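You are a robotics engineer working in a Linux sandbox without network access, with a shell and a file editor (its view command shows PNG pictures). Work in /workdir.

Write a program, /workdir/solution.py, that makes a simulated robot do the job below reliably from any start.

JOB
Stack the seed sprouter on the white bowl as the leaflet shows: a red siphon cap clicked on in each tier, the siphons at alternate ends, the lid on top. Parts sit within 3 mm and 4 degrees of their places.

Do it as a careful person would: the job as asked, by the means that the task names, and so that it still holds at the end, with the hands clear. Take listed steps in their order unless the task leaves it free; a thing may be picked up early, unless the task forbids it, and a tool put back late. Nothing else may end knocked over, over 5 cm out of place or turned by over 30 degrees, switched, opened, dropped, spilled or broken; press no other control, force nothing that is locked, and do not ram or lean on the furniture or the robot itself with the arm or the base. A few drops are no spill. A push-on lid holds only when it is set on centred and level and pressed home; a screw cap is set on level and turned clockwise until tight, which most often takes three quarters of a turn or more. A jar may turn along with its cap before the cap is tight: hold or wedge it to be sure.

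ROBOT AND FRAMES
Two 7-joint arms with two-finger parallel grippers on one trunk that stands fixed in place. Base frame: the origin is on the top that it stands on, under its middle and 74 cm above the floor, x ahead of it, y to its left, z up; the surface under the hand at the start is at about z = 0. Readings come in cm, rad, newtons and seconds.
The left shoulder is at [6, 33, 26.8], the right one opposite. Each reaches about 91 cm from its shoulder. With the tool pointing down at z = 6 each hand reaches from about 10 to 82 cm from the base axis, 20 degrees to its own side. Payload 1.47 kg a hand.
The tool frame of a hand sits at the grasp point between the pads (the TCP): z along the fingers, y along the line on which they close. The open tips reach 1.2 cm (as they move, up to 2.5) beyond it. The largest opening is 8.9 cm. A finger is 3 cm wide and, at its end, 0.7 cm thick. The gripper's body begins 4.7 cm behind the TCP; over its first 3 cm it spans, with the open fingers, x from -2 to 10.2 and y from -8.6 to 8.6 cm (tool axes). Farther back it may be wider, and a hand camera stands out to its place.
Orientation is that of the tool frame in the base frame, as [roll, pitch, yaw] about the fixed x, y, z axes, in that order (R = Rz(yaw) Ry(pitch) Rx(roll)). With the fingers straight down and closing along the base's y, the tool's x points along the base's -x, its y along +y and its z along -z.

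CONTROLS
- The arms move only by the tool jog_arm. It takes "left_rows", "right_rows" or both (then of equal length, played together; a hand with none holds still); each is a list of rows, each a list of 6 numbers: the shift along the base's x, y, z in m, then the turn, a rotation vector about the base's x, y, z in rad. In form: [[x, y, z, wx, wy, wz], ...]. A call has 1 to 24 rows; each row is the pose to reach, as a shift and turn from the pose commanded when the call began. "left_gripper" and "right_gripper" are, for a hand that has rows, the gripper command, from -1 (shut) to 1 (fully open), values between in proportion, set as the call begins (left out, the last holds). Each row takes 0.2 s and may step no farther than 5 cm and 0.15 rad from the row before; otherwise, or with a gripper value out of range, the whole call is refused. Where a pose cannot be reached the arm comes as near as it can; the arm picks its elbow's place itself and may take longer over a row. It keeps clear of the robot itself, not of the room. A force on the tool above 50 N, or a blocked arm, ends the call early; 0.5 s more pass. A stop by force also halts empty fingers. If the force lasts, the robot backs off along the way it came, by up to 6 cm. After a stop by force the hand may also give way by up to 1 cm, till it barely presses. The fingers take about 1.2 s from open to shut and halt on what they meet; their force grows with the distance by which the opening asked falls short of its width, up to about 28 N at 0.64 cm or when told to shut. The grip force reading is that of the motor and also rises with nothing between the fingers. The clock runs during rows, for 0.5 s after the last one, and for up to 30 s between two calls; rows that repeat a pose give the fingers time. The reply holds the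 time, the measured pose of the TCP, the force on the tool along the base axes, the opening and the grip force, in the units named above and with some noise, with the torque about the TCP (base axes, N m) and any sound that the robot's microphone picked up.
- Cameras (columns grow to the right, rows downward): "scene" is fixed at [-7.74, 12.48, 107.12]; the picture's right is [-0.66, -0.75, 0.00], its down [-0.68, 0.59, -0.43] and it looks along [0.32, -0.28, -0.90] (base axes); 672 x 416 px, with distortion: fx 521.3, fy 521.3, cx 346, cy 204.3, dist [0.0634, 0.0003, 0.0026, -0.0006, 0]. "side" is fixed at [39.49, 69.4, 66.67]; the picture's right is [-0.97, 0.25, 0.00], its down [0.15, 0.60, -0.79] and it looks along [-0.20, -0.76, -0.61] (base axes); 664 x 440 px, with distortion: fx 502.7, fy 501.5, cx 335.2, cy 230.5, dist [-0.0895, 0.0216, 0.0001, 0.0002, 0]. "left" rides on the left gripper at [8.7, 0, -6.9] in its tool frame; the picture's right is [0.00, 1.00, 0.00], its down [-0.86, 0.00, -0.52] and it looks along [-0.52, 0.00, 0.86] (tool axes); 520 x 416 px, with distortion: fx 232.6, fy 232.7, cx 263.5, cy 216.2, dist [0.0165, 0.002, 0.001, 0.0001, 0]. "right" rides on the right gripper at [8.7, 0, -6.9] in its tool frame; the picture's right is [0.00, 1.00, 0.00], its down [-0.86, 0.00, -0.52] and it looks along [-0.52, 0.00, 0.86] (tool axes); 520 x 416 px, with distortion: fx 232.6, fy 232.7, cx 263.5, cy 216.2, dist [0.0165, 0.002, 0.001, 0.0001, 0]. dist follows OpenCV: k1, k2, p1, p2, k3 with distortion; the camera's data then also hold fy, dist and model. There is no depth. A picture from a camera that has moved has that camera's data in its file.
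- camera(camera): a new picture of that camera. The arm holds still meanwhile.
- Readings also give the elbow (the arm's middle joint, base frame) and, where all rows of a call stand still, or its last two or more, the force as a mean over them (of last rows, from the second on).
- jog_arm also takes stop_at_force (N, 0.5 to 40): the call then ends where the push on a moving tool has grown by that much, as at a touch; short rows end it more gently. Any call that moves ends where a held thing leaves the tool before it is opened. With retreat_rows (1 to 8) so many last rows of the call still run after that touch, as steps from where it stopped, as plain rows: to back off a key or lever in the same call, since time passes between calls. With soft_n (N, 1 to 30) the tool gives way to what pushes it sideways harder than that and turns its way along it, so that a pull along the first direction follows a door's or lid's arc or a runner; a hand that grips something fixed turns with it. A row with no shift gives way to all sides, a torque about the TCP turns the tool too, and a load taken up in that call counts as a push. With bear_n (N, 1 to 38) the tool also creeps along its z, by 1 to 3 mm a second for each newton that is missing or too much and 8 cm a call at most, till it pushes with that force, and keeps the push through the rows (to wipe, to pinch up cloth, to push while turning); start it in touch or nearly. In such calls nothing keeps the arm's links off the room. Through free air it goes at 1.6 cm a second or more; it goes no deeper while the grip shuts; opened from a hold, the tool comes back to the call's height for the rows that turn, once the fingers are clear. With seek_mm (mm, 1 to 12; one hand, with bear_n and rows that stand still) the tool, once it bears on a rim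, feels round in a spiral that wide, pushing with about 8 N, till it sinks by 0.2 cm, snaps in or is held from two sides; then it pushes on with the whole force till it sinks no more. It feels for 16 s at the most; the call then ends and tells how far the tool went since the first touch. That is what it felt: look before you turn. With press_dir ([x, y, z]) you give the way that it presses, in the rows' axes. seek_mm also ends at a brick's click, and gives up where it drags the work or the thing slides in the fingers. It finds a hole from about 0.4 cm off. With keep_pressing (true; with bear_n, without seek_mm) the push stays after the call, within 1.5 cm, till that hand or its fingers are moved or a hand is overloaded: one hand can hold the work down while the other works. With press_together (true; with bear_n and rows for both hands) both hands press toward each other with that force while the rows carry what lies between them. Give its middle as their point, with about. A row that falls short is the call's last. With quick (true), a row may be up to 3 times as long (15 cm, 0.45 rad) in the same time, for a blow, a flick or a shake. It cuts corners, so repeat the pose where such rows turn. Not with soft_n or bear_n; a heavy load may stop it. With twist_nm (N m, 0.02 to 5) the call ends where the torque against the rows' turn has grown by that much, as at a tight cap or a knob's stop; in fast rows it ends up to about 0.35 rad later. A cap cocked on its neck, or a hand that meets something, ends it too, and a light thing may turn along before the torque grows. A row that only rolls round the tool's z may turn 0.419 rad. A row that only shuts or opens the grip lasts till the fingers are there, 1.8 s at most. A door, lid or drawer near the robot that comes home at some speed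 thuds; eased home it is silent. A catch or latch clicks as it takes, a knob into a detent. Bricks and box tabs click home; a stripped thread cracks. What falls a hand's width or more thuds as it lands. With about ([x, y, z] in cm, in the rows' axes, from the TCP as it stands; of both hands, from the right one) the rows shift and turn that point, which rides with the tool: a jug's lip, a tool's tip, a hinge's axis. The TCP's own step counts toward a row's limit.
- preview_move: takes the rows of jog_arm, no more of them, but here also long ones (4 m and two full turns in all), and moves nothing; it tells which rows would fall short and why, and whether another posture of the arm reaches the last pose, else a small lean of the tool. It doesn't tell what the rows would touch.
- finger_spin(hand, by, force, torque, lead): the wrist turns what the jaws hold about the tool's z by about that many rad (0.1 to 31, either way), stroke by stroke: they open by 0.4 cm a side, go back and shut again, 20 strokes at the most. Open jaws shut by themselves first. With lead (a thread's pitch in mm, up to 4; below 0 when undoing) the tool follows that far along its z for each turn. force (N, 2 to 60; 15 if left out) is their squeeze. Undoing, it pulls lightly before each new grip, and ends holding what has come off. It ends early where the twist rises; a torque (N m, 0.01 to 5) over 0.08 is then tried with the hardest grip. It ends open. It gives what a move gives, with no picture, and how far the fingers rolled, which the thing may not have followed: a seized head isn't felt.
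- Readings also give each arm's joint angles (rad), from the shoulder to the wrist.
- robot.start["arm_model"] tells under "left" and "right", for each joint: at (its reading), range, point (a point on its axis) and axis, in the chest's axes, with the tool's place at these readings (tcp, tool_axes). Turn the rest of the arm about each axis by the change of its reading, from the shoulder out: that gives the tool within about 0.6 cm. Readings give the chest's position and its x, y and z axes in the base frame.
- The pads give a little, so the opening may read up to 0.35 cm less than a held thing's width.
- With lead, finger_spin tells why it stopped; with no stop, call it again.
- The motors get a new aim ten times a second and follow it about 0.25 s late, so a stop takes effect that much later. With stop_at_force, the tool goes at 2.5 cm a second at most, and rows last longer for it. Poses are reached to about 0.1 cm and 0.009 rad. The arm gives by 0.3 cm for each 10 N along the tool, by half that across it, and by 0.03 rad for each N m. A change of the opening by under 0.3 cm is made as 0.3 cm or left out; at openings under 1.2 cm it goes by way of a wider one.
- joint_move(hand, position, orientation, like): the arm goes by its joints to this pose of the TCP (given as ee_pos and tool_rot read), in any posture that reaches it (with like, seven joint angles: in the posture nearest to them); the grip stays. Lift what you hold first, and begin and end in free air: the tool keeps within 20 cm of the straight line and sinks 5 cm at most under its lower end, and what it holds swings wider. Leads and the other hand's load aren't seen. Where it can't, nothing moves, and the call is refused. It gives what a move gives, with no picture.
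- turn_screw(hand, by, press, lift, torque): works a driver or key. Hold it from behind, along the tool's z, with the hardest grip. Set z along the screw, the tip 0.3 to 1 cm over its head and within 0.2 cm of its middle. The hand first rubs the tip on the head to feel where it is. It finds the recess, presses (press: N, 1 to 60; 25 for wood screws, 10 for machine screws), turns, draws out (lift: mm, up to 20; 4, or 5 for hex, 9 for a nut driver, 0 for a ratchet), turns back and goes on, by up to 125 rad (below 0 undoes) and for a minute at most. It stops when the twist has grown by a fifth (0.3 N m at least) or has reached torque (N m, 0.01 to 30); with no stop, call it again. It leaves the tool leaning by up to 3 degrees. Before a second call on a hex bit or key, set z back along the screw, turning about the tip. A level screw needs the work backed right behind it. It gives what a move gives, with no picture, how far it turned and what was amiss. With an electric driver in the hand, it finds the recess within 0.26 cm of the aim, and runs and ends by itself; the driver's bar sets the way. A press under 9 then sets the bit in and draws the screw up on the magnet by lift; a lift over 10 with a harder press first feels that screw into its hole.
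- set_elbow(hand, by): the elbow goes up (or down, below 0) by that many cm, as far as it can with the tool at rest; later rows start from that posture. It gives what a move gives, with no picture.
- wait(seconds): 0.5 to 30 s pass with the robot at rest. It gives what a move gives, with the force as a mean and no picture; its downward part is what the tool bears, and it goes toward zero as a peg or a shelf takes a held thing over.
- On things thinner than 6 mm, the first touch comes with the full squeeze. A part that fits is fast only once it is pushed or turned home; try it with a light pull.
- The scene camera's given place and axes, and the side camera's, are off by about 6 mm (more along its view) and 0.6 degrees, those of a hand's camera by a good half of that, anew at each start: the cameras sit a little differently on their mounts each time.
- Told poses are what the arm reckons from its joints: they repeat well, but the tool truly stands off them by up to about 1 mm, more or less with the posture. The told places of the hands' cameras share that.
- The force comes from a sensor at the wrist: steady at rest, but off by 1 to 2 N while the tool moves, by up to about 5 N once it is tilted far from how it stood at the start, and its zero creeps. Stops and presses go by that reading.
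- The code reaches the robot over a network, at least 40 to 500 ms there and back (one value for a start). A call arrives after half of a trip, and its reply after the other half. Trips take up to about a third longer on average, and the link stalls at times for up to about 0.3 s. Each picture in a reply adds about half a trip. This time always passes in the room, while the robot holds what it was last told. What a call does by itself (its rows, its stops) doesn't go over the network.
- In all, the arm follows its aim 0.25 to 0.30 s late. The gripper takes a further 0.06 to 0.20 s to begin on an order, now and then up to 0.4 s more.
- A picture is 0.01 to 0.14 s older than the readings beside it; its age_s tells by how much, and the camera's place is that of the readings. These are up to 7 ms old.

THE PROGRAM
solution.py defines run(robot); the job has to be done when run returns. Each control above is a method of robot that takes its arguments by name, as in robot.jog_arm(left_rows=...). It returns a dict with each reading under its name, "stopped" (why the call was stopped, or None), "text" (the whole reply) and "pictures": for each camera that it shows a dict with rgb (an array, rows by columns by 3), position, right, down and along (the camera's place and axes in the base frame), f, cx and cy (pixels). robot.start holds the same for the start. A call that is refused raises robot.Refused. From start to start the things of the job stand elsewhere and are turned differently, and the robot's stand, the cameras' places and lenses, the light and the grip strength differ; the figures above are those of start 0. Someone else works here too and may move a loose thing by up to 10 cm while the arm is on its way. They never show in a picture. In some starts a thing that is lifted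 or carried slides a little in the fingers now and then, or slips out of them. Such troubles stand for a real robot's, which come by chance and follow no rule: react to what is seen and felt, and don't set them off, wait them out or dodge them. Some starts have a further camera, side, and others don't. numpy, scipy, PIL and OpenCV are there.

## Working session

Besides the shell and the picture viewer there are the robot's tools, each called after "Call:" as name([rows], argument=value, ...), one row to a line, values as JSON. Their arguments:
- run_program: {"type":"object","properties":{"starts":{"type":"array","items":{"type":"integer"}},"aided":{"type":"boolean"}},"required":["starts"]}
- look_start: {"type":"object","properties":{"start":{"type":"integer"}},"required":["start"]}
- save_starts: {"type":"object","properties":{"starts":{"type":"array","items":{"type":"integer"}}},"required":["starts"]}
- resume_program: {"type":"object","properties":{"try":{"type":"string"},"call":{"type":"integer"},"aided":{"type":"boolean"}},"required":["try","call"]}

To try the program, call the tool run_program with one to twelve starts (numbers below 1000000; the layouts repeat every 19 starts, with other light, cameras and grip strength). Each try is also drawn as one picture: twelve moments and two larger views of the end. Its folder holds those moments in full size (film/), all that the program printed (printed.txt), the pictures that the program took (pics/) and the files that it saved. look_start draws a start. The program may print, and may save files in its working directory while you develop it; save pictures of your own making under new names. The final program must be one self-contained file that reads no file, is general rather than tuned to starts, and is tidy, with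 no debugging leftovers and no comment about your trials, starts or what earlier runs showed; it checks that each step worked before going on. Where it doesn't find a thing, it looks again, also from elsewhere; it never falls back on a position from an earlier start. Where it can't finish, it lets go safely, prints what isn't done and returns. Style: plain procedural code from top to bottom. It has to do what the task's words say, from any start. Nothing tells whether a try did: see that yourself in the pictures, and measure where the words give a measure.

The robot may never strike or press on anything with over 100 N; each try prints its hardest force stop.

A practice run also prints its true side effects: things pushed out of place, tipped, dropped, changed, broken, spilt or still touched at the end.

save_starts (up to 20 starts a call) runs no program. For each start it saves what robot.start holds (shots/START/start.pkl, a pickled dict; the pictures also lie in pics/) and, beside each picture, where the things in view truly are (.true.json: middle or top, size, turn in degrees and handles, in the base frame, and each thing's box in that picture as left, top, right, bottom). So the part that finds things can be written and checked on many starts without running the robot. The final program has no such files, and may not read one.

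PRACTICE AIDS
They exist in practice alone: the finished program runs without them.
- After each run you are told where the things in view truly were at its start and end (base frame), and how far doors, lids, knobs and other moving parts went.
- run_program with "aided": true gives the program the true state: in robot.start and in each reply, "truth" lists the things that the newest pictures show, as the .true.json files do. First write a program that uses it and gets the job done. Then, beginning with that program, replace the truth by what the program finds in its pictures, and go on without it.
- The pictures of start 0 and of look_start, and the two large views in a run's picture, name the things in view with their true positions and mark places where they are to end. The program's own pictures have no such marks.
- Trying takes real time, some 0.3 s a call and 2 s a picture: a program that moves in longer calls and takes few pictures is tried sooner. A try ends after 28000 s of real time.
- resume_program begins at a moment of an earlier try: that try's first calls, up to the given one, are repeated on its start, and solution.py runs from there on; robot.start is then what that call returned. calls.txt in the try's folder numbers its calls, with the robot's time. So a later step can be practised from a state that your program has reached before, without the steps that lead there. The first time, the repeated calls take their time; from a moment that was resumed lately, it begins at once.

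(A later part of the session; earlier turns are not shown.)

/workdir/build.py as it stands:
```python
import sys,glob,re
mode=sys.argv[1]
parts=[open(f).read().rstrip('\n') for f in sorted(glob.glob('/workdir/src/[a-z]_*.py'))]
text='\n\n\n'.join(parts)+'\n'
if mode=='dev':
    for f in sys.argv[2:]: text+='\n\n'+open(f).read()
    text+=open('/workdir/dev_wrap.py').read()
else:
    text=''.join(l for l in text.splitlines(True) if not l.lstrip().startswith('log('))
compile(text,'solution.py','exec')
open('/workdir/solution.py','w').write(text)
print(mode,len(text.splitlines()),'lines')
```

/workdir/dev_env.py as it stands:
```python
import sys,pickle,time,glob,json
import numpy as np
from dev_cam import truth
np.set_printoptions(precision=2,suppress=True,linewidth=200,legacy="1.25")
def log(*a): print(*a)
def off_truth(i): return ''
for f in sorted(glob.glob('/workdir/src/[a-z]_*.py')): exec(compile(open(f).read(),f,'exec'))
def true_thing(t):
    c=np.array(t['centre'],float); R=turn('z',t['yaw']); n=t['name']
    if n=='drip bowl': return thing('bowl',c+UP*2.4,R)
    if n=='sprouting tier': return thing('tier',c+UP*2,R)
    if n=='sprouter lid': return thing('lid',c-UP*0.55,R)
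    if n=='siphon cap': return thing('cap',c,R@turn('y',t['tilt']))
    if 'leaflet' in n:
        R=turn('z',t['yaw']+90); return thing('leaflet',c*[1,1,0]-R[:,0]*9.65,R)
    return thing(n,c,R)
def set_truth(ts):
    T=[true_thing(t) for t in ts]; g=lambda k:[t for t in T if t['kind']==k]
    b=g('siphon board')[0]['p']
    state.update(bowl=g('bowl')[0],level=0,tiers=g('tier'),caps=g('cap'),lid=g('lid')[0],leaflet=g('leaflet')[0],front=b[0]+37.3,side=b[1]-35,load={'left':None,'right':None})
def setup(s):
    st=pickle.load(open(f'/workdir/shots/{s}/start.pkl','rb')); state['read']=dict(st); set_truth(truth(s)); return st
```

```bash
cd /workdir && cat src/e_handle.py src/g_run.py
```

```text
# ---------------------------------------------------------------- taking and putting down

def holding(hand):
    load = state["load"][hand]
    return load is not None and HELD_GAP[load["kind"]][0] < opening(hand) < HELD_GAP[load["kind"]][1]


def tool_for(item, load):
    """The tool pose at which a thing that sits so in the hand has this pose."""
    R = item["R"] @ load["R"].T
    return item["p"] - R @ load["p"], R


def grip(item, p, R, gap, cost=0.0):
    """The option of taking a thing, and nothing with it, at this tool pose; one like a failed grip costs more."""
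    between = ground_grid(-1.4, 1.5, -gap / 2, gap / 2, 0.2, tip_reach(gap) - 0.2) @ R.T + p
    if any(distance_to(near, between).min() < 0 for near in obstacles([item]) if np.linalg.norm(near["p"] - p) < 13):
        cost = np.inf
    for place, axes, blocked_at in state["failed"]:
        if np.linalg.norm(place - item["p"]) < 2.0:
            alike = abs(axes[:, 1] @ R[:, 1]) > 0.9
            if blocked_at is None:
                cost += alike * (1.0 + 1.5 * (angle_between(axes, R) < 15))
            elif lowest(p, R, gap) < blocked_at + 0.05:
                cost += 3.0 + 3.0 * alike
    # Next to an arm's foot a leaning hand comes in aslant.
    cramped = min(np.linalg.norm((item["p"] - top)[:2]) for top in SHOULDER.values()) < 11.5
    load, way = in_tool(p, R, item), UP - cramped * R[:, 2] * [1, 1, 0]
    route = [(p, R), hover_over(p, R, gap, load, way=way)]
    return {"cost": cost, "load": load, "gap": gap, "approach": way, "route": route}


def forget(item):
    state["tiers"] = [tier for tier in state["tiers"] if tier is not item]
    state["caps"] = [cap for cap in state["caps"] if cap is not item]
    state["lid"] = None if state["lid"] is item else state["lid"]


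def squared(load):
    """How a thing sits in the hand once the pads have drawn it to their middle and turned it flat to them."""
    R = load["R"]
    if load["kind"] == "tier":
        k = np.abs(R[1, :2]).argmax()
        normal = R[:, k] * np.sign(R[1, k])
        touched = -np.sign(load["p"][1]) * normal * ([HALF_LENGTH, HALF_WIDTH][k] - WALL / 2)
        twist = np.cross(normal, [0, 1, 0])
    else:
        touched = R[:, 2] * (load["kind"] == "lid")
        twist = np.cross(R[:, 2], unit(R[:, 2] * ([0, 1, 0] if abs(R[1, 2]) > 0.7 else [1, 0, 1])))
    rotation = Rotation.from_rotvec(twist).as_matrix()
    return thing(load["kind"], (load["p"] + touched) * [1, 0, 1] - rotation @ touched, rotation @ R)


def firmness(middle, axis):
    """How well the pads cover a cap with this middle and axis in the tool frame, from 0 to 1."""
    points = middle[..., None, :] + np.linspace(-CAP_HALF, CAP_HALF, 23)[:, None] * axis
    by_ends = 0.5 * (abs(axis[1]) > 0.7)
    depth = np.minimum(PAD_HALF - np.abs(points[..., 0]), tip_reach(2 * CAP_RADIUS) + by_ends - points[..., 2])
    return np.clip(depth / 0.4, 0, 1).mean(-1)


def take(item, plan):
    """From the pose over a thing: go down, shut the fingers on it and lift it."""
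    hand, way = plan["hand"], plan["approach"]
    p, R = tool_for(item, plan["load"])
    short = lower(hand, p, R, way=way) if settle(hand, p + way * (pose(hand)[0][2] - p[2]), R) else 9.0
    now = in_tool(*pose(hand), item)
    blocked = short > 0.3 and not (item["kind"] == "cap" and short < 1.2 and firmness(now["p"], now["R"][:, 2]) > 0.14)
    blocked_at = lowest(*pose(hand), opening(hand)) if blocked else None
    if short > 0.08:
        rise(hand, 0.1)
    if not blocked:
        set_gap(hand, 0)
        state["load"][hand] = squared(in_tool(*pose(hand), item))
        log("   shut", opening(hand), force(hand), state["load"][hand]["p"])
    if holding(hand):
        forget(item)
        state["taken"] = item
    else:
        state["failed"].append((item["p"], R, blocked_at))
    jog(hand, pose(hand)[0] + way * (2.5 if way[:2].any() else 1.0), pace=0.3)
    if holding(hand):
        come_clear(hand)
    return holding(hand)


def clicked():
    return "snap" in state["heard"] or "click" in state["heard"]


def press(hand, newtons):
    """Press down harder and harder, easing off any side load, till a click is heard or this force is reached."""
    zero, way = force(hand), [np.zeros(3)]
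    for _ in range(16):
        push = force(hand) - zero
        if clicked() or push[2] > newtons - 1:
            break
        shift = np.r_[np.clip(0.02 * push[:2], -0.15, 0.15), -np.clip(0.03 * (newtons - push[2]), 0.06, 0.2)]
        if call("jog_arm", **{hand + "_rows": [np.r_[shift / 100, 0, 0, 0].tolist()] * 2})["stopped"]:
            return
        way.append(way[-1] + shift)
        log("   press", pose(hand)[0], force(hand), state["heard"])
    call("jog_arm", **{hand + "_rows": [np.r_[(step - way[-1]) / 100, 0, 0, 0].tolist() for step in way[::-1]]})


def let_go(hand):
    """Open the fingers a little and draw them straight up."""
    state["load"][hand] = None
    set_gap(hand, max(opening(hand) + 1.0, OPEN_GAP["tier"]))
    rise(hand, 3.5, pace=1.0)


def free_places(kind, spare=()):
    """The places where tiers or the lid once stood, and where there is room for such a thing now."""
    points = corners(kind) * [1, 1, 0] * (2.5 if kind == "cap" else 1) + UP
    return [place for place in state["places"] if (kind != "cap" or place["kind"] == "tier")
            and all(distance_to(item, placed(place, points)).min() > 0.2 for item in obstacles(spare))]


def put_back(hand):
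    """Set down what a hand still holds, as it stood before, on a free place."""
    load = state["load"][hand]
    if holding(hand):
        come_clear(hand)
        options = []
        for place in free_places(load["kind"]):
            for yaw in range(0, 360, 30 if load["kind"] == "cap" else 180):
                if load["kind"] == "cap":
                    R = turn("z", yaw) @ state["taken"]["R"]
                    goal = thing("cap", place["p"] + UP * cap_height(R[2, 2]), R)
                else:
                    goal = thing(load["kind"], place["p"] + UP * DEPTH[load["kind"]], place["R"] @ turn("z", yaw))
                p, R = tool_for(goal, load)
                options.append({"cost": np.linalg.norm(p - pose(hand)[0]) / 30,
                                "route": [(p, R), hover_over(p, R, opening(hand), load)]})
        plan = choose(hand, options, opening(hand), load)
        if plan:
            travel(plan)
        for _ in range(8):
            p, R = pose(hand)
            if not holding(hand) or jog(hand, p - UP * 4, pace=0.2, stop_at_force=3.5):
                break
    if load is not None:
        let_go(hand)


def check_load(hand, view):
    """See how the held thing sits in the fingers now; it may have slid.

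    Of a cap, one picture cannot tell which way it slid, so one that did counts as not held well.
    """
    item, frame = held(hand), pose(hand)
    kind = item["kind"]
    doubt = np.array(SLIDE[kind])
    view = hide({**view, "free": view["near"]}, [state["leaflet"]] * (kind == "lid"))
    seen = fit([view], item, doubt, (6, 3, 2, 2), kind == "cap", frame)
    if kind == "cap":
        log("   cap in hand", in_tool(*frame, seen)["p"] - state["load"][hand]["p"], "found", seen["found"], off_truth(item))
        return seen["found"] > 0.5 and np.linalg.norm(seen["p"] - item["p"]) < 0.3
    if seen["found"] < 0.85:
        slides = [np.array([x, 0, z, 0, pitch, 0]) for x in np.arange(-1.6, 1.7, 0.2) for z in np.arange(-0.6, 1.7, 0.3)
                  for pitch in np.arange(-0.21, 0.22, 0.035)]
        again = fit([view], moved(item, best_change(view, item, slides, frame, False), frame), doubt, frame=frame)
        seen = again if again["found"] > seen["found"] + 0.05 else seen
    log("   in hand", in_tool(*frame, seen)["p"], "shift", in_tool(*frame, seen)["p"] - state["load"][hand]["p"], "turn", np.degrees(Rotation.from_matrix(frame[1].T @ seen["R"] @ item["R"].T @ frame[1]).as_rotvec()), "found", seen["found"], seen["spread"], off_truth(seen))
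    if well_seen(seen):
        state["load"][hand] = in_tool(*frame, seen)
    return well_seen(seen)


def look_pose(R, load):
    """Where, with these tool axes, the camera sees the stack's rim past what the hand holds."""
    top = stack_top()
    ahead, aside = unit(R[:, 0] * [1, 1, 0]), unit(R[:, 1] * [1, 1, 0])
    length, width = np.abs(np.array([ahead, aside]) @ top["R"][:, :2]) @ [HALF_LENGTH, HALF_WIDTH]
    offset = {"tier": (length - 1.5) * ahead + (width - 1.5) * np.sign(load["p"][1]) * aside + UP * 15,
              "cap": (length - 1.5) * ahead + UP * 15, "lid": 2.0 * ahead + UP * 21}[load["kind"]]
    return top["p"] + offset - R @ CAMERA_PLACE, R


def seats(kind):
    """The ways in which the next thing of this kind may sit on the stack."""
    top = stack_top()
    if kind == "tier":
        return [tier_seat(state["level"])]
    if kind == "lid":
        return [thing("lid", top["p"] + UP * LID_PLATE, top["R"] @ turn("z", yaw)) for yaw in (0, 180)]
    return [thing("cap", placed(top, SPIGOT + UP * CAP_HALF), top["R"] @ turn("z", yaw)) for yaw in range(0, 360, 15)]


def seat_options(load):
    """Routes from a seat on the stack up to the pose for looking at it, for a thing that sits so in the hand."""
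    options = []
    for way, seat in enumerate(seats(load["kind"])):
        p, R = tool_for(seat, load)
        askew = abs(R[:, 1] @ stack_top()["R"][:, 0]) if load["kind"] == "cap" else 0.0
        if askew < 0.3:
            options.append({"cost": 4 * askew, "way": way, "route": [(p, R), (p + UP * 4, R), look_pose(R, load)]})
    return options


def bring_to_stack(hand):
    """Carry the held thing to just over its seat, measuring both on the way; gives the seat, or None."""
    load = state["load"][hand]
    for _ in range(3):
        plan = choose(hand, seat_options(load), opening(hand))
        before = stack_top()["p"]
        if not (plan and travel(plan) and holding(hand) and find_stack(hide(take_picture(hand), [held(hand)]))):
            return None
        if np.linalg.norm(stack_top()["p"] - before) < 1.5:
            break
    seat = seats(load["kind"])[plan["way"]]
    for _ in range(3):
        p, R = tool_for(seat, state["load"][hand])
        over = p + UP * (4.2 if load["kind"] == "cap" else 3.5)
        if jog(hand, np.r_[p[:2], max(pose(hand)[0][2] - 2, over[2])], R, pace=1.2) or not settle(hand, over, R):
            return None
        if not (holding(hand) and check_load(hand, take_picture(hand))):
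            return None
        if np.linalg.norm(tool_for(seat, state["load"][hand])[0] - p) < 0.3:
            return seat
    return None


# ---------------------------------------------------------------- tiers and lid

def tray_grips(item):
    """Ways to hold the lid by its knob, or to pinch a tier's or the bowl's wall; the tool leans only where it has to.

    Best is a long side, 2 cm behind its middle: then the camera looks down inside the front wall and sees a clean rim.
    """
    if item["kind"] == "lid":
        tip, leans = tip_reach(2 * KNOB_RADIUS), (0, 20, -20, 35, -35)
        spots = [(min(abs(swing) / 10, 6), UP * 0.35, yaw + swing)
                 for yaw in (90, -90) for swing in (0, 15, -15, 45, -45, 90)]
    else:
        tip, leans = tip_reach(WALL), (0, 25, -25)
        spots = [(cost, [-ahead * way, side * (HALF_WIDTH - WALL / 2), -2.0], 90 - 90 * way)
                 for ahead, cost in ((2, 0), (4, 1.5), (0, 2), (-2, 2), (-4, 3)) for side in (1, -1) for way in (1, -1)]
        spots += [(3.5, [WALL / 2 - HALF_LENGTH, 0, -2.0], yaw) for yaw in (90, -90)]
    options = []
    for lean in leans:
        for cost, spot, yaw in spots:
            R = tool_axes(yaw, lean)
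            p = spot + UP * PAD_HALF * abs(R[2, 0]) - tip * R[:, 2]
            options.append(grip(item, placed(item, p), item["R"] @ R, OPEN_GAP[item["kind"]], cost + abs(lean) / 4))
    return options


def tray_plan(item, hand):
    """The best grip with which this hand can take a tier or the lid; with one that cannot seat it, it is only moved."""
    options = tray_grips(item)
    onward = [(k, seat["route"]) for k, option in enumerate(options) for seat in seat_options(option["load"])]
    costs = best_postures(hand, [route for _, route in onward], 1.0, None, [item], -0.5)[0]
    for k, option in enumerate(options):
        seating = [cost for (owner, _), cost in zip(onward, costs) if owner == k]
        option["cost"] += busy_penalty(hand) + min([DETOUR] + seating)
    return choose(hand, options, OPEN_GAP[item["kind"]], spare=[item])


def take_tray(item):
    """Pick up a tier or the lid, unless it has been moved since it was inspected; gives the hand that holds it."""
    for _ in range(3):
        plan = cheapest(tray_plan(item, hand) for hand in HANDS) if inspect_tray(item) else None
        log("  grip", plan and (plan["hand"], plan["cost"], plan["load"]["p"], plan["posture"]))
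        if plan is None or not travel(plan):
            break
        set_gap(plan["hand"], plan["gap"])
        before = dict(item)
        shift = measure_tray(take_picture(plan["hand"]), item)
        if shift is not None and shift < 0.5 and angle_between(item["R"], before["R"]) < 4:
            item.update(before)
            if tilt_of(item["R"]) < 2 and item["p"][2] < BOARD + DEPTH[item["kind"]] + 0.5 and plan["cost"] < DETOUR:
                state["places"].append({**item, "p": item["p"] - UP * DEPTH[item["kind"]]})
            return plan["hand"] if take(item, plan) else None
    return None


def nest(hand):
    """Lower the held tier or lid till its foot is inside the rim below, and let go of it.

    Each foot has a little play, which is used to draw the stack plumb over the bowl.
    """
    for nudge in NUDGES:
        seat = bring_to_stack(hand)
        if seat is None:
            return False
        p, R = tool_for(seat, state["load"][hand])
        aim_at = p + [*nudge, 0]
        settle(hand, aim_at + UP * 1.3, R)
        short = lower(hand, aim_at - UP * 0.4, R) - 0.4 if holding(hand) else 0.0
        log("  nest", short, state["read"][hand + "_ft_torque"])
        if not holding(hand):
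            return False
        if -0.3 < short < 0.33:
            drawn = {"p": seat["p"] + UP * short - 0.8 * off_plumb(seat),
                     "R": turn("z", -0.7 * off_heading(seat)) @ seat["R"]}
            settle(hand, *tool_for(drawn, state["load"][hand]))
            log("  pull", off_heading(seat), pose(hand)[0] - p, force(hand))
            let_go(hand)
            return True
        rise(hand, 3.0)
    return False


def on_stack(kind, view):
    """The tier or lid that lies on the stack, if one does, and whether it is seated there."""
    seat = seats(kind)[0]
    seen = fit([view], seat, (1, 1, 0.5, 0.05, 0.05, 0.1), rim_only=True)
    if not well_seen(seen, 0.8):
        rough = find_trays([view], kind, seat["p"][2], box_round(seat, 7), 1)[0]
        again = fit([view], same_way(rough, seat), (2, 2, 1.5, 0.2, 0.2, 0.2), (20, 12, 6, 3, 2, 2))
        seen = again if again["found"] > seen["found"] + 0.05 else seen
    off = in_tool(seat["p"], seat["R"], seen)
    log("  on stack", kind, off["p"], "yaw", yaw_of(off["R"]), "tilt", tilt_of(seen["R"]), "found", seen["found"], seen["spread"], off_truth(seen))
    if not well_seen(seen) or off["p"][2] < -2.0:
        return None, False
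    seated = abs(off["p"][2]) < 0.25 and tilt_of(seen["R"]) < 1.6 and np.linalg.norm(off["p"][:2]) < 1.0
    return seen, seated and (kind == "lid" or spigot_votes(view, seen) > -1)


def check_top(kind, attempt, hand):
    """Look whether the next tier, or the lid, sits on the stack as it should; one that does not is noted as loose."""
    view = look_down(seats(kind)[0]["p"], 18, [hand]) or look_down(seats(kind)[0]["p"], 18)
    seen, seated = on_stack(kind, view) if view else (None, False)
    if seated and kind == "lid":
        log("  lid off plumb", off_plumb(seen), off_heading(seen))
        seated = max(np.linalg.norm(off_plumb(seen)), abs(off_heading(seen)) / 10) < 0.22 + 0.05 * attempt
    state["astray"] = None if seated else seen
    if view and seen is None:
        find_stack(view)
    if seated and kind == "tier":
        state["level"] += 1
        note_stack(seen)
    return seated


def stack_tier(attempt):
    """Stack the next tier; the one nearest to the caps goes first, which makes room for handling them."""
    caps = np.mean([cap["p"] for cap in state["caps"]] or [np.zeros(3)], axis=0)
    tiers = sorted(state["tiers"], key=lambda tier: np.linalg.norm(tier["p"] - caps))
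    hand = take_tray(state["astray"] or tiers[attempt // 2 % len(tiers)]) if tiers else None
    return hand is not None and nest(hand) and check_top("tier", attempt, hand)


def close_lid(attempt):
    hand = take_tray(state["lid"]) if state["lid"] else None
    return hand is not None and nest(hand) and check_top("lid", attempt, hand)
# ---------------------------------------------------------------- the job

def look_again(kind, attempt):
    """After a failed step: put down what is held and find everything anew; tells whether the step is done after all."""
    for hand in HANDS:
        put_back(hand)
    if kind == "cap":
        check_cap()
    elif kind is not None and check_top(kind, attempt, max(HANDS, key=busy_penalty)):
        return True
    if attempt % 4 == 3 or not survey():
        survey(thorough=True)
    if state["astray"] is not None:
        astray = state["astray"]
        for item in obstacles():
            if item["kind"] == kind and np.linalg.norm((item["p"] - astray["p"])[:2]) < (2 if kind == "cap" else 7):
                forget(item)
        if kind == "lid":
            state["lid"] = astray
        else:
            state[kind + "s"].append(astray)
    return False


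def succeeds(action, *arguments):
    """An action has also failed where the robot refuses a call, or where a picture holds too little to compute with."""
    try:
        return action(*arguments)
    except (state["robot"].Refused, ValueError) as trouble:
        print("An action was broken off:", trouble)
        return False


def persist(step, kind, tries):
    """Try a step till it is seen to have worked."""
    for attempt in range(tries):
        log("STEP", step.__name__, attempt, "level", state["level"])
        if succeeds(step, attempt) or succeeds(look_again, kind, attempt):
            state["astray"] = None
            return True
    return False


def bowl_cramped():
    """Whether the empty bowl stands so near to the robot that a hand could hardly reach one of the spigots."""
    plans = []
    for level in (1, 2, 3):
        state["level"] = level
        plans += [choose(hand, seat_options(pressed_cap()), OPEN_GAP["cap"]) for hand in HANDS]
    state["level"] = 0
    log("  spigots", [plan and round(plan["cost"], 1) for plan in plans])
    return any(plan is None or plan["cost"] > 1.5 for plan in plans)


def shift_bowl(shift):
    """Pinch the bowl's wall and carry it just over the boards; tells whether it is then seen to stand well."""
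    bowl = state["bowl"]
    options = [{**option, "route": [(p + shift, R) for p, R in option["route"][::-1]] + option["route"]}
               for option in tray_grips(bowl)]
    plan = cheapest(choose(hand, options, OPEN_GAP["bowl"], spare=[bowl]) for hand in HANDS)
    log("  bowl grip", plan and (plan["hand"], plan["cost"], plan["load"]["p"], plan["posture"]))
    if not (plan and travel(plan)):
        return False
    hand = plan["hand"]
    set_gap(hand, plan["gap"])
    if not find_stack(take_picture(hand)) or np.linalg.norm(state["bowl"]["p"] - bowl["p"]) > 0.7:
        return False
    p, R = tool_for(bowl, plan["load"])
    if settle(hand, *plan["route"][-1]) and lower(hand, p, R) < 0.3:
        set_gap(hand, 0)
        for share in (1.0, 0.8, 0.6, 0.0):
            rise(hand, p[2] + BOARD + 0.4 - pose(hand)[0][2], pace=0.3)
            stopped = jog(hand, p + share * shift + UP * (BOARD + 0.4), R, pace=0.5, stop_at_force=4.0)
            if lower(hand, np.r_[pose(hand)[0][:2], p[2] - 0.2], R) < BOARD - 0.1 or stopped:
                break
        state["bowl"] = {**bowl, "p": bowl["p"] + (pose(hand)[0] - p) * [1, 1, 0]}
    let_go(hand)
    view = look_down(state["bowl"]["p"], 18)
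    return view is not None and find_stack(view) and not bowl_cramped()


def get_ready(attempt):
    """Find the parts, learn how the hand cameras sit, and see which way round the bowl stands.

    A bowl that someone has pushed too near to the robot is put back where it stood.
    """
    if attempt == 0 and not survey():
        return False
    state["first"] = state["first"] or state["bowl"]
    for hand in HANDS:
        if state["bowl"] is None or not (state["mount"][hand].any() or calibrate(hand)):
            return False
    log("dot", state["dot"])
    if state["dot"] < 0:
        state["bowl"]["R"] = state["bowl"]["R"] @ turn("z", 180)
        state["dot"] *= -1
    back = (state["first"]["p"] - state["bowl"]["p"]) * [1, 1, 0]
    return np.linalg.norm(back) < 3 or attempt > 4 or not bowl_cramped() or shift_bowl(back)


def withdraw(hand):
    """Set down what the hand may still hold and take it clear of the work."""
    put_back(hand)
    return go_to(hand, LOOKOUT)


def run(robot):
    state.update(
        robot=robot, read=dict(robot.start), heard="", load={hand: None for hand in HANDS}, taken=None,
        # the cameras: the wood's colour in each, and how each sits off its told place
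        wood={}, mount={hand: np.zeros(6) for hand in HANDS},
        # the things; astray is one that lies unseated on the stack
        bowl=None, leaflet=None, lid=None, tiers=[], caps=[], astray=None,
        # the bowl as it first stood, and the places where tiers and lid have stood
        first=None, places=[],
        # the stack: tiers on it, caps clicked home, a cap on the top spigot, its axis, the side of its blue dot
        level=0, clicked=0, capped=False, plumb=None, dot=0.0,
        # grips and postures that did not work
        failed=[], unreached={hand: [] for hand in HANDS})
    # Till the walls are seen, the arms go no farther out than they stand at the start.
    centres, radii = robot_balls("right", joints("right"), WIDE)[:2]
    state.update(front=62.0, side=min(-47.0, (centres[0, :, 1] - radii).min() - 0.5))
    steps = [("finding the parts", get_ready, None, 6)]
    for number in (1, 2, 3):
        steps += [(f"tier {number}", stack_tier, "tier", 8), (f"the cap of tier {number}", fit_siphon, "cap", 12)]
    steps.append(("the lid", close_lid, "lid", 8))
    while steps and persist(*steps[0][1:]):
        steps.pop(0)
    for hand in sorted(HANDS, key=busy_penalty):
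        succeeds(withdraw, hand)
    print("Not done: " + ", ".join(step[0] for step in steps) + "." if steps else "The sprouter is stacked.")
```

```bash
cd /workdir && cat ex_tumble.py ex_views.py dev_wrap.py; cat /tmp/lean.py; cat /tmp/t.py
```

```text
# dev only: let a tier fall over the stack's edge
_bring = bring_to_stack
_F = {"done": False}
class _Stop(BaseException): pass
def bring_to_stack(hand):
    load = state["load"][hand]
    rng = np.random.default_rng(int(abs(state["first"]["p"][:2] @ [1000, 37])))
    level = rng.choice([0, 1, 1, 2])
    if _F["done"] or load["kind"] != "tier" or state["level"] != level:
        return _bring(hand)
    seat = _bring(hand)
    if seat is None: return None
    _F["done"] = True
    src = (state["taken"]["p"] - seat["p"]) @ seat["R"]
    if rng.random() < 0.7: off = np.array([rng.uniform(-3, 3), np.sign(src[1]) * rng.uniform(6, 8.5), 0])
    else: off = np.array([np.sign(src[0]) * rng.uniform(9, 12), rng.uniform(-2, 2), 0])
    goal = {"p": placed(seat, off) + UP * 3.5, "R": turn("z", rng.uniform(-20, 20)) @ seat["R"]}
    jog(hand, *tool_for(goal, state["load"][hand]), pace=1.5)
    set_gap(hand, 2.5); state["load"][hand] = None; rise(hand, 8)
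    log("FAULT drop", off, "level", level); print("FAULT at call", len(state["robot"].tape) - 1, off, "level", level)
    return None
def look_again(kind, attempt, _old=look_again):
    if not _F["done"]: return _old(kind, attempt)
    base = state["bowl"]["p"] * [1, 1, 0]
    for heading in range(0, 360, 60):
        way = turn("z", heading)[:, 0]
        v = look(aim(base + 6 * way, [((20 - out) / 4 + up / 4, base + out * way + UP * (32 + up)) for out in (20, 15, 10, 5) for up in (0, 5)]))
        log("VIEW", heading, v is not None)
    survey()
    raise RuntimeError("stop")

# ---- development harness (not part of the final program)
import pickle as _pickle, time as _time, traceback as _tb
np.set_printoptions(precision=2, suppress=True, linewidth=220, legacy="1.25")
_LOG = open('log.txt', 'w')
class _Rec:
    def __init__(self, robot):
        self._r = robot; self.start = robot.start; self.Refused = robot.Refused; self.tape = []; self.truth = robot.start.get('truth')
        self._keep('start', {}, robot.start)
    def _keep(self, name, kw, reply):
        r = {k: v for k, v in reply.items() if k != 'pictures'}
        r['pictures'] = {c: {k: (v if k != 'rgb' else int(v.astype(np.int64).sum())) for k, v in p.items()} for c, p in (reply.get('pictures') or {}).items()}
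        self.tape.append((name, kw, r))
    def __getattr__(self, name):
        f = getattr(self._r, name)
        def g(**kw):
            try: reply = f(**kw)
            except self.Refused as e:
                self.tape.append((name, kw, str(e))); raise
            self._keep(name, kw, reply)
            if name == 'camera': self.truth = reply.get('truth')
            if reply.get('stopped') and 'stop_at_force' not in kw: log('   STOPPED', name, reply['stopped'])
            for l in reply.get('text', '').split('\n'):
                if 'leant' in l: log('   LEANT', l); print('LEANT', len(self.tape) - 1, l)
            if 'heard' in reply.get('text', ''): log('   HEARD', [l for l in reply['text'].split('\n') if 'heard' in l], reply.get('heard'))
            return reply
        return g
def log(*a):
    r = state.get('robot')
    print('[%d %.0fs]' % (len(r.tape) - 1, state['read'].get('clock', 0)) if hasattr(r, 'tape') else '', *[round(float(x), 2) if isinstance(x, (float, np.floating)) else x for x in a], flush=True, file=_LOG)
def off_truth(item):
    t = getattr(state['robot'], 'truth', None)
    if not t: return ''
    name, dz = {'bowl': ('drip bowl', 2.4), 'tier': ('sprouting tier', 2), 'lid': ('sprouter lid', -0.55), 'cap': ('siphon cap', 0)}[item['kind']]
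    mid = item['p'] - item['R'][:, 2] * dz
    c = [x for x in t if x['name'] == name]
    if not c: return ''
    x = min(c, key=lambda x: np.linalg.norm(mid - x['centre']))
    return 'ERR %s yaw %.0f tilt %s' % (mid - x['centre'], wrap(yaw_of(item['R']) - x['yaw']) if item['kind'] != 'cap' else 0, x['tilt'])
_run = run
def run(robot):
    rec = _Rec(robot); t0 = _time.process_time()
    try:
        import signal as _sg
        def _late(*a): raise TimeoutError('dev watchdog')
        _sg.signal(_sg.SIGPROF, _late); _sg.setitimer(_sg.ITIMER_PROF, 400)
    except Exception as e: print('no watchdog', e)
    try: _run(rec)
    except Exception: print(_tb.format_exc())
    finally:
        print('cpu', round(_time.process_time() - t0, 1))
        if getattr(robot, 'replaying', 0) is not True: _pickle.dump(rec.tape, open('tape.pkl', 'wb'))
def find_leaning(views, rough):
    """A tier that leans on the stack or lies on its side: the box that best fills the space that is green in all views."""
    corner, cell = rough["p"] * [1, 1, 0] - [14, 14, 2], 0.5
    grid = corner + cell * np.stack(np.meshgrid(*[np.arange(n) for n in (57, 57, 40)], indexing="ij"), -1)
    solid = np.ones(grid.shape[:3])
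    for view in views:
        pixels = project(view, grid)
        solid = np.minimum(solid, np.maximum(sample(view["share"]["green"], pixels), 1 - sample(view["free"], pixels)))
    solid[distance_to(solid_stack()[0], grid) < -STACK_ROOM] = 0
    box = np.vstack([np.c_[outline(0.3, 3), np.full(40, z)] for z in (1.7, -1.7)])
    shell = box + np.sign(box) * 1.5
    shifts = ground_grid(-4, 4.1, -4, 4.1, 1.0, 0.0).reshape(-1, 1, 3) + rough["p"] * [1, 1, 0]
    guesses = []
    for axis, tilt in [("x", t) for t in range(0, 91, 15)] + [("y", t) for t in range(15, 61, 15)]:
        for yaw in range(0, 360, 10):
            R = turn("z", yaw) @ turn(axis, tilt)
            middles = shifts + UP * (0.5 - (box @ R[2]).min())
            inner, outer = (map_coordinates(solid, ((middles + points @ R.T - corner) / cell).T, order=1).mean(0) for points in (box, shell))
            k = (inner - 0.5 * outer).argmax()
            if tilt < 50 or R[:, 2] @ (middles[k, 0] - stack_top()["p"]) * 1 > -99 and (R[:, 2] * [1, 1, 0]) @ (middles[k, 0] - stack_top()["p"]) > 0:
                guesses.append((inner[k] - 0.5 * outer[k], thing("tier", middles[k, 0] + 2 * R[:, 2], R)))
    guesses.sort(key=lambda pair: -pair[0])
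    fits = []
    for score, guess in guesses[:6]:
        facing = [view for view in views if unit(eye(view) - guess["p"]) @ guess["R"][:, 2] > 0.2]
        if facing: fits.append({**fit(facing, guess, (2, 2, 1, 0.2, 0.2, 0.2), (16, 10, 6, 3, 2, 2)), "score": score, "t0": tilt_of(guess["R"]), "n": len(facing)})
    return fits
from dev_tape import *
import dev_env; dev_env.log=lambda *a:None
exec(open('/tmp/lean.py').read())
for s in range(10):
    run=load_run('049_start%d'%s); ns=sorted({n for n,_ in lines(run,'VIEW')})
    level=int(lines(run,'FAULT')[0][1].split()[-1])
    views=[get_view(run,n) for n in ns]
    T={(t['name'],tuple(t['centre'])):t for n in sorted(run['shots'])[-8:] for t in run['shots'][n]['truth']}.values()
    set_truth(truth(s)); state['level']=level
    b=state['bowl']['p']
    loose=[t for t in T if t['name']=='sprouting tier' and np.linalg.norm((t['centre']-b)[:2])>3]
    tr=min(loose,key=lambda t:np.linalg.norm((t['centre']-b)[:2]))
    state['tiers']=[true_thing(t) for t in loose if np.linalg.norm(np.array(t['centre'])-tr['centre'])>3]
    views=[hide(v,stack_parts()[1:]+state['tiers']+[state['leaflet']]) for v in views]
    t0=time.time(); fits=find_leaning(views,thing('tier',np.array(tr['centre'])+[1,-1,0],np.eye(3)))
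    print(s,'tilt',tr['tilt'],'yaw',tr['yaw'],'%.1fs'%(time.time()-t0))
    for f in sorted(fits,key=lambda f:-f['found'])[:2]+fits[:1]: print('   sc %.2f t0 %.0f n %d found %.2f spread %.2f tilt %.0f yaw %.0f'%(f['score'],f['t0'],f['n'],f['found'],f['spread'],tilt_of(f['R']),yaw_of(f['R'])),f['p']-2*f['R'][:,2]-tr['centre'])
```

```bash
cd /workdir && python - <<'E'
s=open('ex_tumble.py').read()
print(s.count('look_again'))
E
python build.py dev ex_tumble.py
```

```text
0
dev 2167 lines
```

Call:
run_program(starts=[0,3,4,6,8,10,11,12], aided=true)

```text
start 0: the program ran to its end; ended at 977 s after 647 calls; force stops 0; side effects: none; picture: runs/051_start0/film.png
truly, at the start (base frame, cm): drip bowl middle [23.4, -9.1, 2.4], turned -172.0 degrees; sprouting tier middle [25.7, 9.5, 2.9], turned -138.0 degrees; sprouting tier middle [34.5, 24.0, 2.9], turned -13.0 degrees; sprouting tier middle [29.9, -27.8, 2.9], turned 0.0 degrees; sprouter lid middle [36.8, -45.2, 2.4], turned -164.0 degrees; siphon cap middle [17.7, -28.4, 2.0], turned -90.0 degrees; siphon cap middle [19.1, -32.2, 1.8], turned 22.0 degrees; siphon cap middle [16.7, -36.2, 1.8], turned 101.0 degrees; sprouter leaflet middle [51.9, -10.0, 13.3], turned -93.0 degrees; siphon board middle [26.9, -34.4, 0.5], turned -90.0 degrees; tray board middle [27.7, 14.5, 0.5], turned -102.0 degrees
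truly, at the end (base frame, cm): drip bowl middle [23.4, -9.1, 2.4], turned -172.0 degrees; sprouting tier middle [23.5, -9.1, 9.6], turned 8.0 degrees; sprouting tier middle [23.4, -9.1, 13.0], turned -172.0 degrees; sprouting tier middle [23.4, -9.1, 6.2], turned -172.0 degrees; sprouter lid middle [23.4, -9.0, 15.9], turned -172.0 degrees; siphon cap middle [18.7, -9.8, 6.1], turned -69.0 degrees; siphon cap middle [28.3, -8.4, 9.5], turned 111.0 degrees; siphon cap middle [18.7, -9.8, 12.9], turned -65.0 degrees; siphon board middle [26.9, -34.4, 0.5], turned -90.0 degrees; sprouter leaflet middle [51.9, -10.0, 13.3], turned -93.0 degrees; tray board middle [27.7, 14.5, 0.5], turned -102.0 degrees
FAULT at call 81 [2.69 8.25 0.  ] level 0
The sprouter is stacked.
cpu 28.4

start 3: the program ran to its end; ended at 1300 s after 918 calls; force stops 0; side effects: none; picture: runs/051_start3/film.png
truly, at the start (base frame, cm): drip bowl middle [38.8, -7.0, 2.4], turned -170.0 degrees; sprouting tier middle [34.8, 10.2, 2.9], turned -8.0 degrees; sprouting tier middle [36.9, 30.9, 2.9], turned -105.0 degrees; sprouting tier middle [39.9, -22.8, 2.9], turned 0.0 degrees; sprouter lid middle [43.2, -41.3, 2.4], turned -57.0 degrees; siphon cap middle [29.0, -20.4, 1.8], turned 62.0 degrees; siphon cap middle [27.7, -29.4, 2.0], turned -90.0 degrees; siphon cap middle [20.6, -35.3, 0.9], turned 68.0 degrees; sprouter leaflet middle [62.8, -2.1, 13.3], turned -90.0 degrees; siphon board middle [36.9, -29.4, 0.5], turned -90.0 degrees; tray board middle [37.8, 19.9, 0.5], turned -93.0 degrees
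truly, at the end (base frame, cm): drip bowl middle [38.8, -7.1, 2.4], turned -170.0 degrees; sprouting tier middle [38.7, -7.1, 9.6], turned 10.0 degrees; sprouting tier middle [38.8, -7.0, 13.0], turned -170.0 degrees; sprouting tier middle [38.7, -7.1, 6.2], turned -170.0 degrees; sprouter lid middle [38.8, -7.0, 15.9], turned 9.0 degrees; siphon cap middle [43.4, -6.2, 9.5], turned -63.0 degrees; siphon cap middle [34.0, -8.0, 6.1], turned 22.0 degrees; siphon cap middle [34.0, -7.8, 12.9], turned -6.0 degrees; siphon board middle [36.9, -29.4, 0.5], turned -90.0 degrees; tray board middle [37.8, 20.0, 0.5], turned -93.0 degrees
FAULT at call 424 [2.1  6.71 0.  ] level 1
The sprouter is stacked.
cpu 38.0

start 4: the program ran to its end; ended at 977 s after 583 calls; force stops 0; side effects: none; picture: runs/051_start4/film.png
truly, at the start (base frame, cm): drip bowl middle [33.4, 5.2, 2.4], turned 113.0 degrees; sprouting tier middle [37.0, 22.6, 2.9], turned -2.0 degrees; sprouting tier middle [41.7, 40.7, 2.9], turned 73.0 degrees; sprouting tier middle [39.9, -12.8, 2.9], turned 0.0 degrees; sprouter lid middle [42.6, -28.3, 2.4], turned -82.0 degrees; siphon cap middle [27.6, -9.3, 1.8], turned -87.0 degrees; siphon cap middle [29.5, -17.8, 1.8], turned -26.0 degrees; siphon cap middle [23.1, -21.6, 1.1], turned -171.0 degrees; siphon board middle [36.9, -19.4, 0.5], turned -90.0 degrees; tray board middle [37.3, 29.2, 0.5], turned -92.0 degrees; sprouter leaflet middle [62.5, 13.1, 13.3], turned -92.0 degrees
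truly, at the end (base frame, cm): drip bowl middle [33.4, 5.2, 2.4], turned 113.0 degrees; sprouting tier middle [33.5, 5.2, 9.6], turned -67.0 degrees; sprouting tier middle [33.4, 5.2, 13.0], turned 112.0 degrees; sprouting tier middle [33.5, 5.1, 6.2], turned 113.0 degrees; sprouter lid middle [33.5, 5.1, 15.9], turned -68.0 degrees; siphon cap middle [31.6, 9.6, 6.1], turned 143.0 degrees; siphon cap middle [35.3, 0.8, 9.5], turned -65.0 degrees; siphon cap middle [31.6, 9.7, 12.9], turned 173.0 degrees; tray board middle [37.3, 29.2, 0.5], turned -92.0 degrees; siphon board middle [36.9, -19.4, 0.5], turned -90.0 degrees; sprouter leaflet middle [62.5, 13.1, 13.3], turned -92.0 degrees
FAULT at call 227 [1.49 7.08 0.  ] level 1
The sprouter is stacked.
cpu 22.9

start 6: the program ran to its end; ended at 889 s after 556 calls; force stops 0; side effects: none; picture: runs/051_start6/film.png
truly, at the start (base frame, cm): drip bowl middle [33.2, -3.4, 2.4], turned -72.0 degrees; sprouting tier middle [32.0, 18.6, 2.9], turned 10.0 degrees; sprouting tier middle [33.2, 30.3, 2.9], turned 10.0 degrees; sprouting tier middle [39.0, -22.3, 2.9], turned 6.0 degrees; sprouter lid middle [38.7, -42.0, 2.3], turned -16.0 degrees; siphon cap middle [28.9, -23.3, 1.8], turned 41.0 degrees; siphon cap middle [28.0, -29.0, 1.8], turned 22.0 degrees; siphon cap middle [19.5, -39.4, 0.9], turned -34.0 degrees; siphon board middle [36.6, -29.2, 0.5], turned -84.0 degrees; sprouter leaflet middle [62.2, -0.7, 13.3], turned -93.0 degrees; tray board middle [34.4, 23.8, 0.5], turned -80.0 degrees
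truly, at the end (base frame, cm): drip bowl middle [33.3, -3.4, 2.4], turned -72.0 degrees; sprouting tier middle [33.3, -3.4, 9.6], turned 108.0 degrees; sprouting tier middle [33.3, -3.5, 13.0], turned -72.0 degrees; sprouting tier middle [33.3, -3.3, 6.2], turned -72.0 degrees; sprouter lid middle [33.3, -3.5, 15.9], turned 107.0 degrees; siphon cap middle [34.7, -7.9, 6.1], turned -36.0 degrees; siphon cap middle [31.9, 1.2, 9.5], turned -41.0 degrees; siphon cap middle [34.8, -8.1, 12.9], turned -48.0 degrees; siphon board middle [36.6, -29.2, 0.5], turned -84.0 degrees; tray board middle [34.4, 23.8, 0.5], turned -80.0 degrees
FAULT at call 207 [-2.57 -7.44  0.  ] level 1
The sprouter is stacked.
cpu 20.7

start 8: the program ran to its end; ended at 1092 s after 689 calls; force stops 0; side effects: none; picture: runs/051_start8/film.png
truly, at the start (base frame, cm): drip bowl middle [26.4, 11.2, 2.4], turned -37.0 degrees; sprouting tier middle [26.9, 28.0, 2.9], turned 0.0 degrees; sprouting tier middle [30.4, 46.3, 2.9], turned -162.0 degrees; sprouting tier middle [30.0, -7.1, 2.9], turned 0.0 degrees; sprouter lid middle [29.6, -23.4, 2.4], turned -55.0 degrees; siphon cap middle [19.3, -1.8, 1.8], turned 57.0 degrees; siphon cap middle [17.8, -13.7, 2.0], turned -90.0 degrees; siphon cap middle [10.7, -23.7, 0.9], turned 44.0 degrees; sprouter leaflet middle [51.0, 11.7, 13.3], turned -92.0 degrees; siphon board middle [27.0, -13.7, 0.5], turned -90.0 degrees; tray board middle [26.9, 34.6, 0.5], turned -90.0 degrees
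truly, at the end (base frame, cm): drip bowl middle [26.4, 11.2, 2.4], turned -37.0 degrees; sprouting tier middle [26.5, 11.1, 9.6], turned 143.0 degrees; sprouting tier middle [26.5, 11.1, 13.0], turned -37.0 degrees; sprouting tier middle [26.5, 11.2, 6.2], turned -36.0 degrees; sprouter lid middle [26.5, 11.1, 15.9], turned -36.0 degrees; siphon cap middle [30.4, 8.3, 6.1], turned -69.0 degrees; siphon cap middle [22.7, 14.0, 9.5], turned -124.0 degrees; siphon cap middle [30.4, 8.2, 12.9], turned -165.0 degrees; tray board middle [26.9, 34.6, 0.5], turned -90.0 degrees; sprouter leaflet middle [51.0, 11.7, 13.3], turned -92.0 degrees; siphon board middle [27.0, -13.7, 0.5], turned -90.0 degrees
FAULT at call 318 [ 9.48 -0.57  0.  ] level 1
The sprouter is stacked.
cpu 24.8

start 10: the program ran to its end; ended at 1086 s after 770 calls; force stops 0; side effects: none; picture: runs/051_start10/film.png
truly, at the start (base frame, cm): drip bowl middle [23.8, 5.0, 2.4], turned 103.0 degrees; sprouting tier middle [28.6, 21.7, 2.9], turned 4.0 degrees; sprouting tier middle [27.6, 34.8, 2.9], turned 4.0 degrees; sprouting tier middle [29.9, -12.6, 2.9], turned -2.0 degrees; sprouter lid middle [32.1, -32.5, 2.3], turned 163.0 degrees; siphon cap middle [17.7, -12.8, 2.0], turned -92.0 degrees; siphon cap middle [18.1, -20.7, 1.8], turned -111.0 degrees; siphon cap middle [10.3, -23.3, 0.9], turned -70.0 degrees; sprouter leaflet middle [51.4, 7.0, 13.3], turned -87.0 degrees; siphon board middle [26.7, -19.1, 0.5], turned -92.0 degrees; tray board middle [28.1, 28.2, 0.5], turned -86.0 degrees
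truly, at the end (base frame, cm): drip bowl middle [23.8, 5.0, 2.4], turned 103.0 degrees; sprouting tier middle [23.7, 5.0, 13.0], turned 103.0 degrees; sprouting tier middle [23.8, 5.0, 9.6], turned -77.0 degrees; sprouting tier middle [23.8, 5.0, 6.2], turned 103.0 degrees; sprouter lid middle [23.7, 4.9, 15.9], turned -77.0 degrees; siphon cap middle [22.7, 9.6, 6.1], turned -162.0 degrees; siphon cap middle [24.8, 0.4, 9.5], turned 47.0 degrees; siphon cap middle [22.6, 9.7, 12.9], turned -134.0 degrees; tray board middle [28.1, 28.3, 0.5], turned -86.0 degrees; siphon board middle [26.7, -19.1, 0.5], turned -92.0 degrees; sprouter leaflet middle [51.4, 7.0, 13.3], turned -87.0 degrees
FAULT at call 220 [-9.15 -1.7   0.  ] level 1
The sprouter is stacked.
cpu 30.3

start 11: the program ran to its end; ended at 1251 s after 964 calls; force stops 0; side effects: none; picture: runs/051_start11/film.png
truly, at the start (base frame, cm): drip bowl middle [25.6, 9.7, 2.4], turned -99.0 degrees; sprouting tier middle [27.2, 26.9, 2.9], turned -5.0 degrees; sprouting tier middle [27.7, 44.7, 2.9], turned -77.0 degrees; sprouting tier middle [31.1, -7.7, 2.9], turned -1.0 degrees; sprouter lid middle [32.0, -24.8, 2.4], turned 12.0 degrees; siphon cap middle [21.0, -6.4, 1.8], turned 60.0 degrees; siphon cap middle [18.8, -14.1, 2.0], turned -91.0 degrees; siphon cap middle [10.9, -21.4, 0.9], turned -134.0 degrees; sprouter leaflet middle [49.7, 21.4, 13.3], turned -90.0 degrees; siphon board middle [28.0, -14.3, 0.5], turned -91.0 degrees; tray board middle [27.8, 33.5, 0.5], turned -95.0 degrees
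truly, at the end (base frame, cm): drip bowl middle [25.6, 9.7, 2.4], turned -98.0 degrees; sprouting tier middle [14.3, 7.1, 2.0], turned 90.0 degrees; sprouting tier middle [25.7, 9.7, 9.6], turned 82.0 degrees; sprouting tier middle [25.6, 9.7, 6.2], turned -98.0 degrees; sprouter lid middle [32.0, -24.8, 2.4], turned 12.0 degrees; siphon cap middle [24.9, 4.9, 6.1], turned -20.0 degrees; siphon cap middle [26.4, 14.5, 9.5], turned -4.0 degrees; siphon cap middle [10.9, -21.4, 0.9], turned -134.0 degrees; sprouter leaflet middle [49.7, 21.4, 13.3], turned -90.0 degrees; tray board middle [27.8, 33.5, 0.5], turned -95.0 degrees; siphon board middle [28.0, -14.3, 0.5], turned -91.0 degrees
FAULT at call 299 [-1.49  8.36  0.  ] level 1
Not done: tier 3, the cap of tier 3, the lid.
cpu 34.4

start 12: the program ran to its end; ended at 786 s after 517 calls; force stops 0; side effects: none; picture: runs/051_start12/film.png
truly, at the start (base frame, cm): drip bowl middle [32.6, 0.1, 2.4], turned 150.0 degrees; sprouting tier middle [35.0, 16.1, 2.9], turned -3.0 degrees; sprouting tier middle [39.1, 31.6, 2.9], turned -92.0 degrees; sprouting tier middle [35.2, -16.0, 2.9], turned 173.0 degrees; sprouter lid middle [34.9, -31.0, 2.4], turned 0.0 degrees; siphon cap middle [22.7, -18.4, 2.0], turned -90.0 degrees; siphon cap middle [22.7, -24.4, 2.0], turned -90.0 degrees; siphon cap middle [19.0, -27.5, 1.2], turned -170.0 degrees; siphon board middle [31.9, -24.4, 0.5], turned -90.0 degrees; sprouter leaflet middle [56.4, 0.1, 13.3], turned -90.0 degrees; tray board middle [35.4, 22.7, 0.5], turned -93.0 degrees
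truly, at the end (base frame, cm): drip bowl middle [32.6, 0.1, 2.4], turned 150.0 degrees; sprouting tier middle [32.5, 0.3, 9.6], turned -30.0 degrees; sprouting tier middle [32.5, 0.2, 13.0], turned 150.0 degrees; sprouting tier middle [32.5, 0.2, 6.2], turned 150.0 degrees; sprouter lid middle [32.6, 0.2, 15.9], turned -30.0 degrees; siphon cap middle [28.4, 2.6, 6.1], turned -116.0 degrees; siphon cap middle [36.7, -2.2, 9.5], turned -113.0 degrees; siphon cap middle [28.4, 2.6, 12.9], turned -35.0 degrees; siphon board middle [31.9, -24.4, 0.5], turned -90.0 degrees; tray board middle [35.4, 22.7, 0.5], turned -93.0 degrees
FAULT at call 186 [-9.73  1.57  0.  ] level 1
The sprouter is stacked.
cpu 15.8
```

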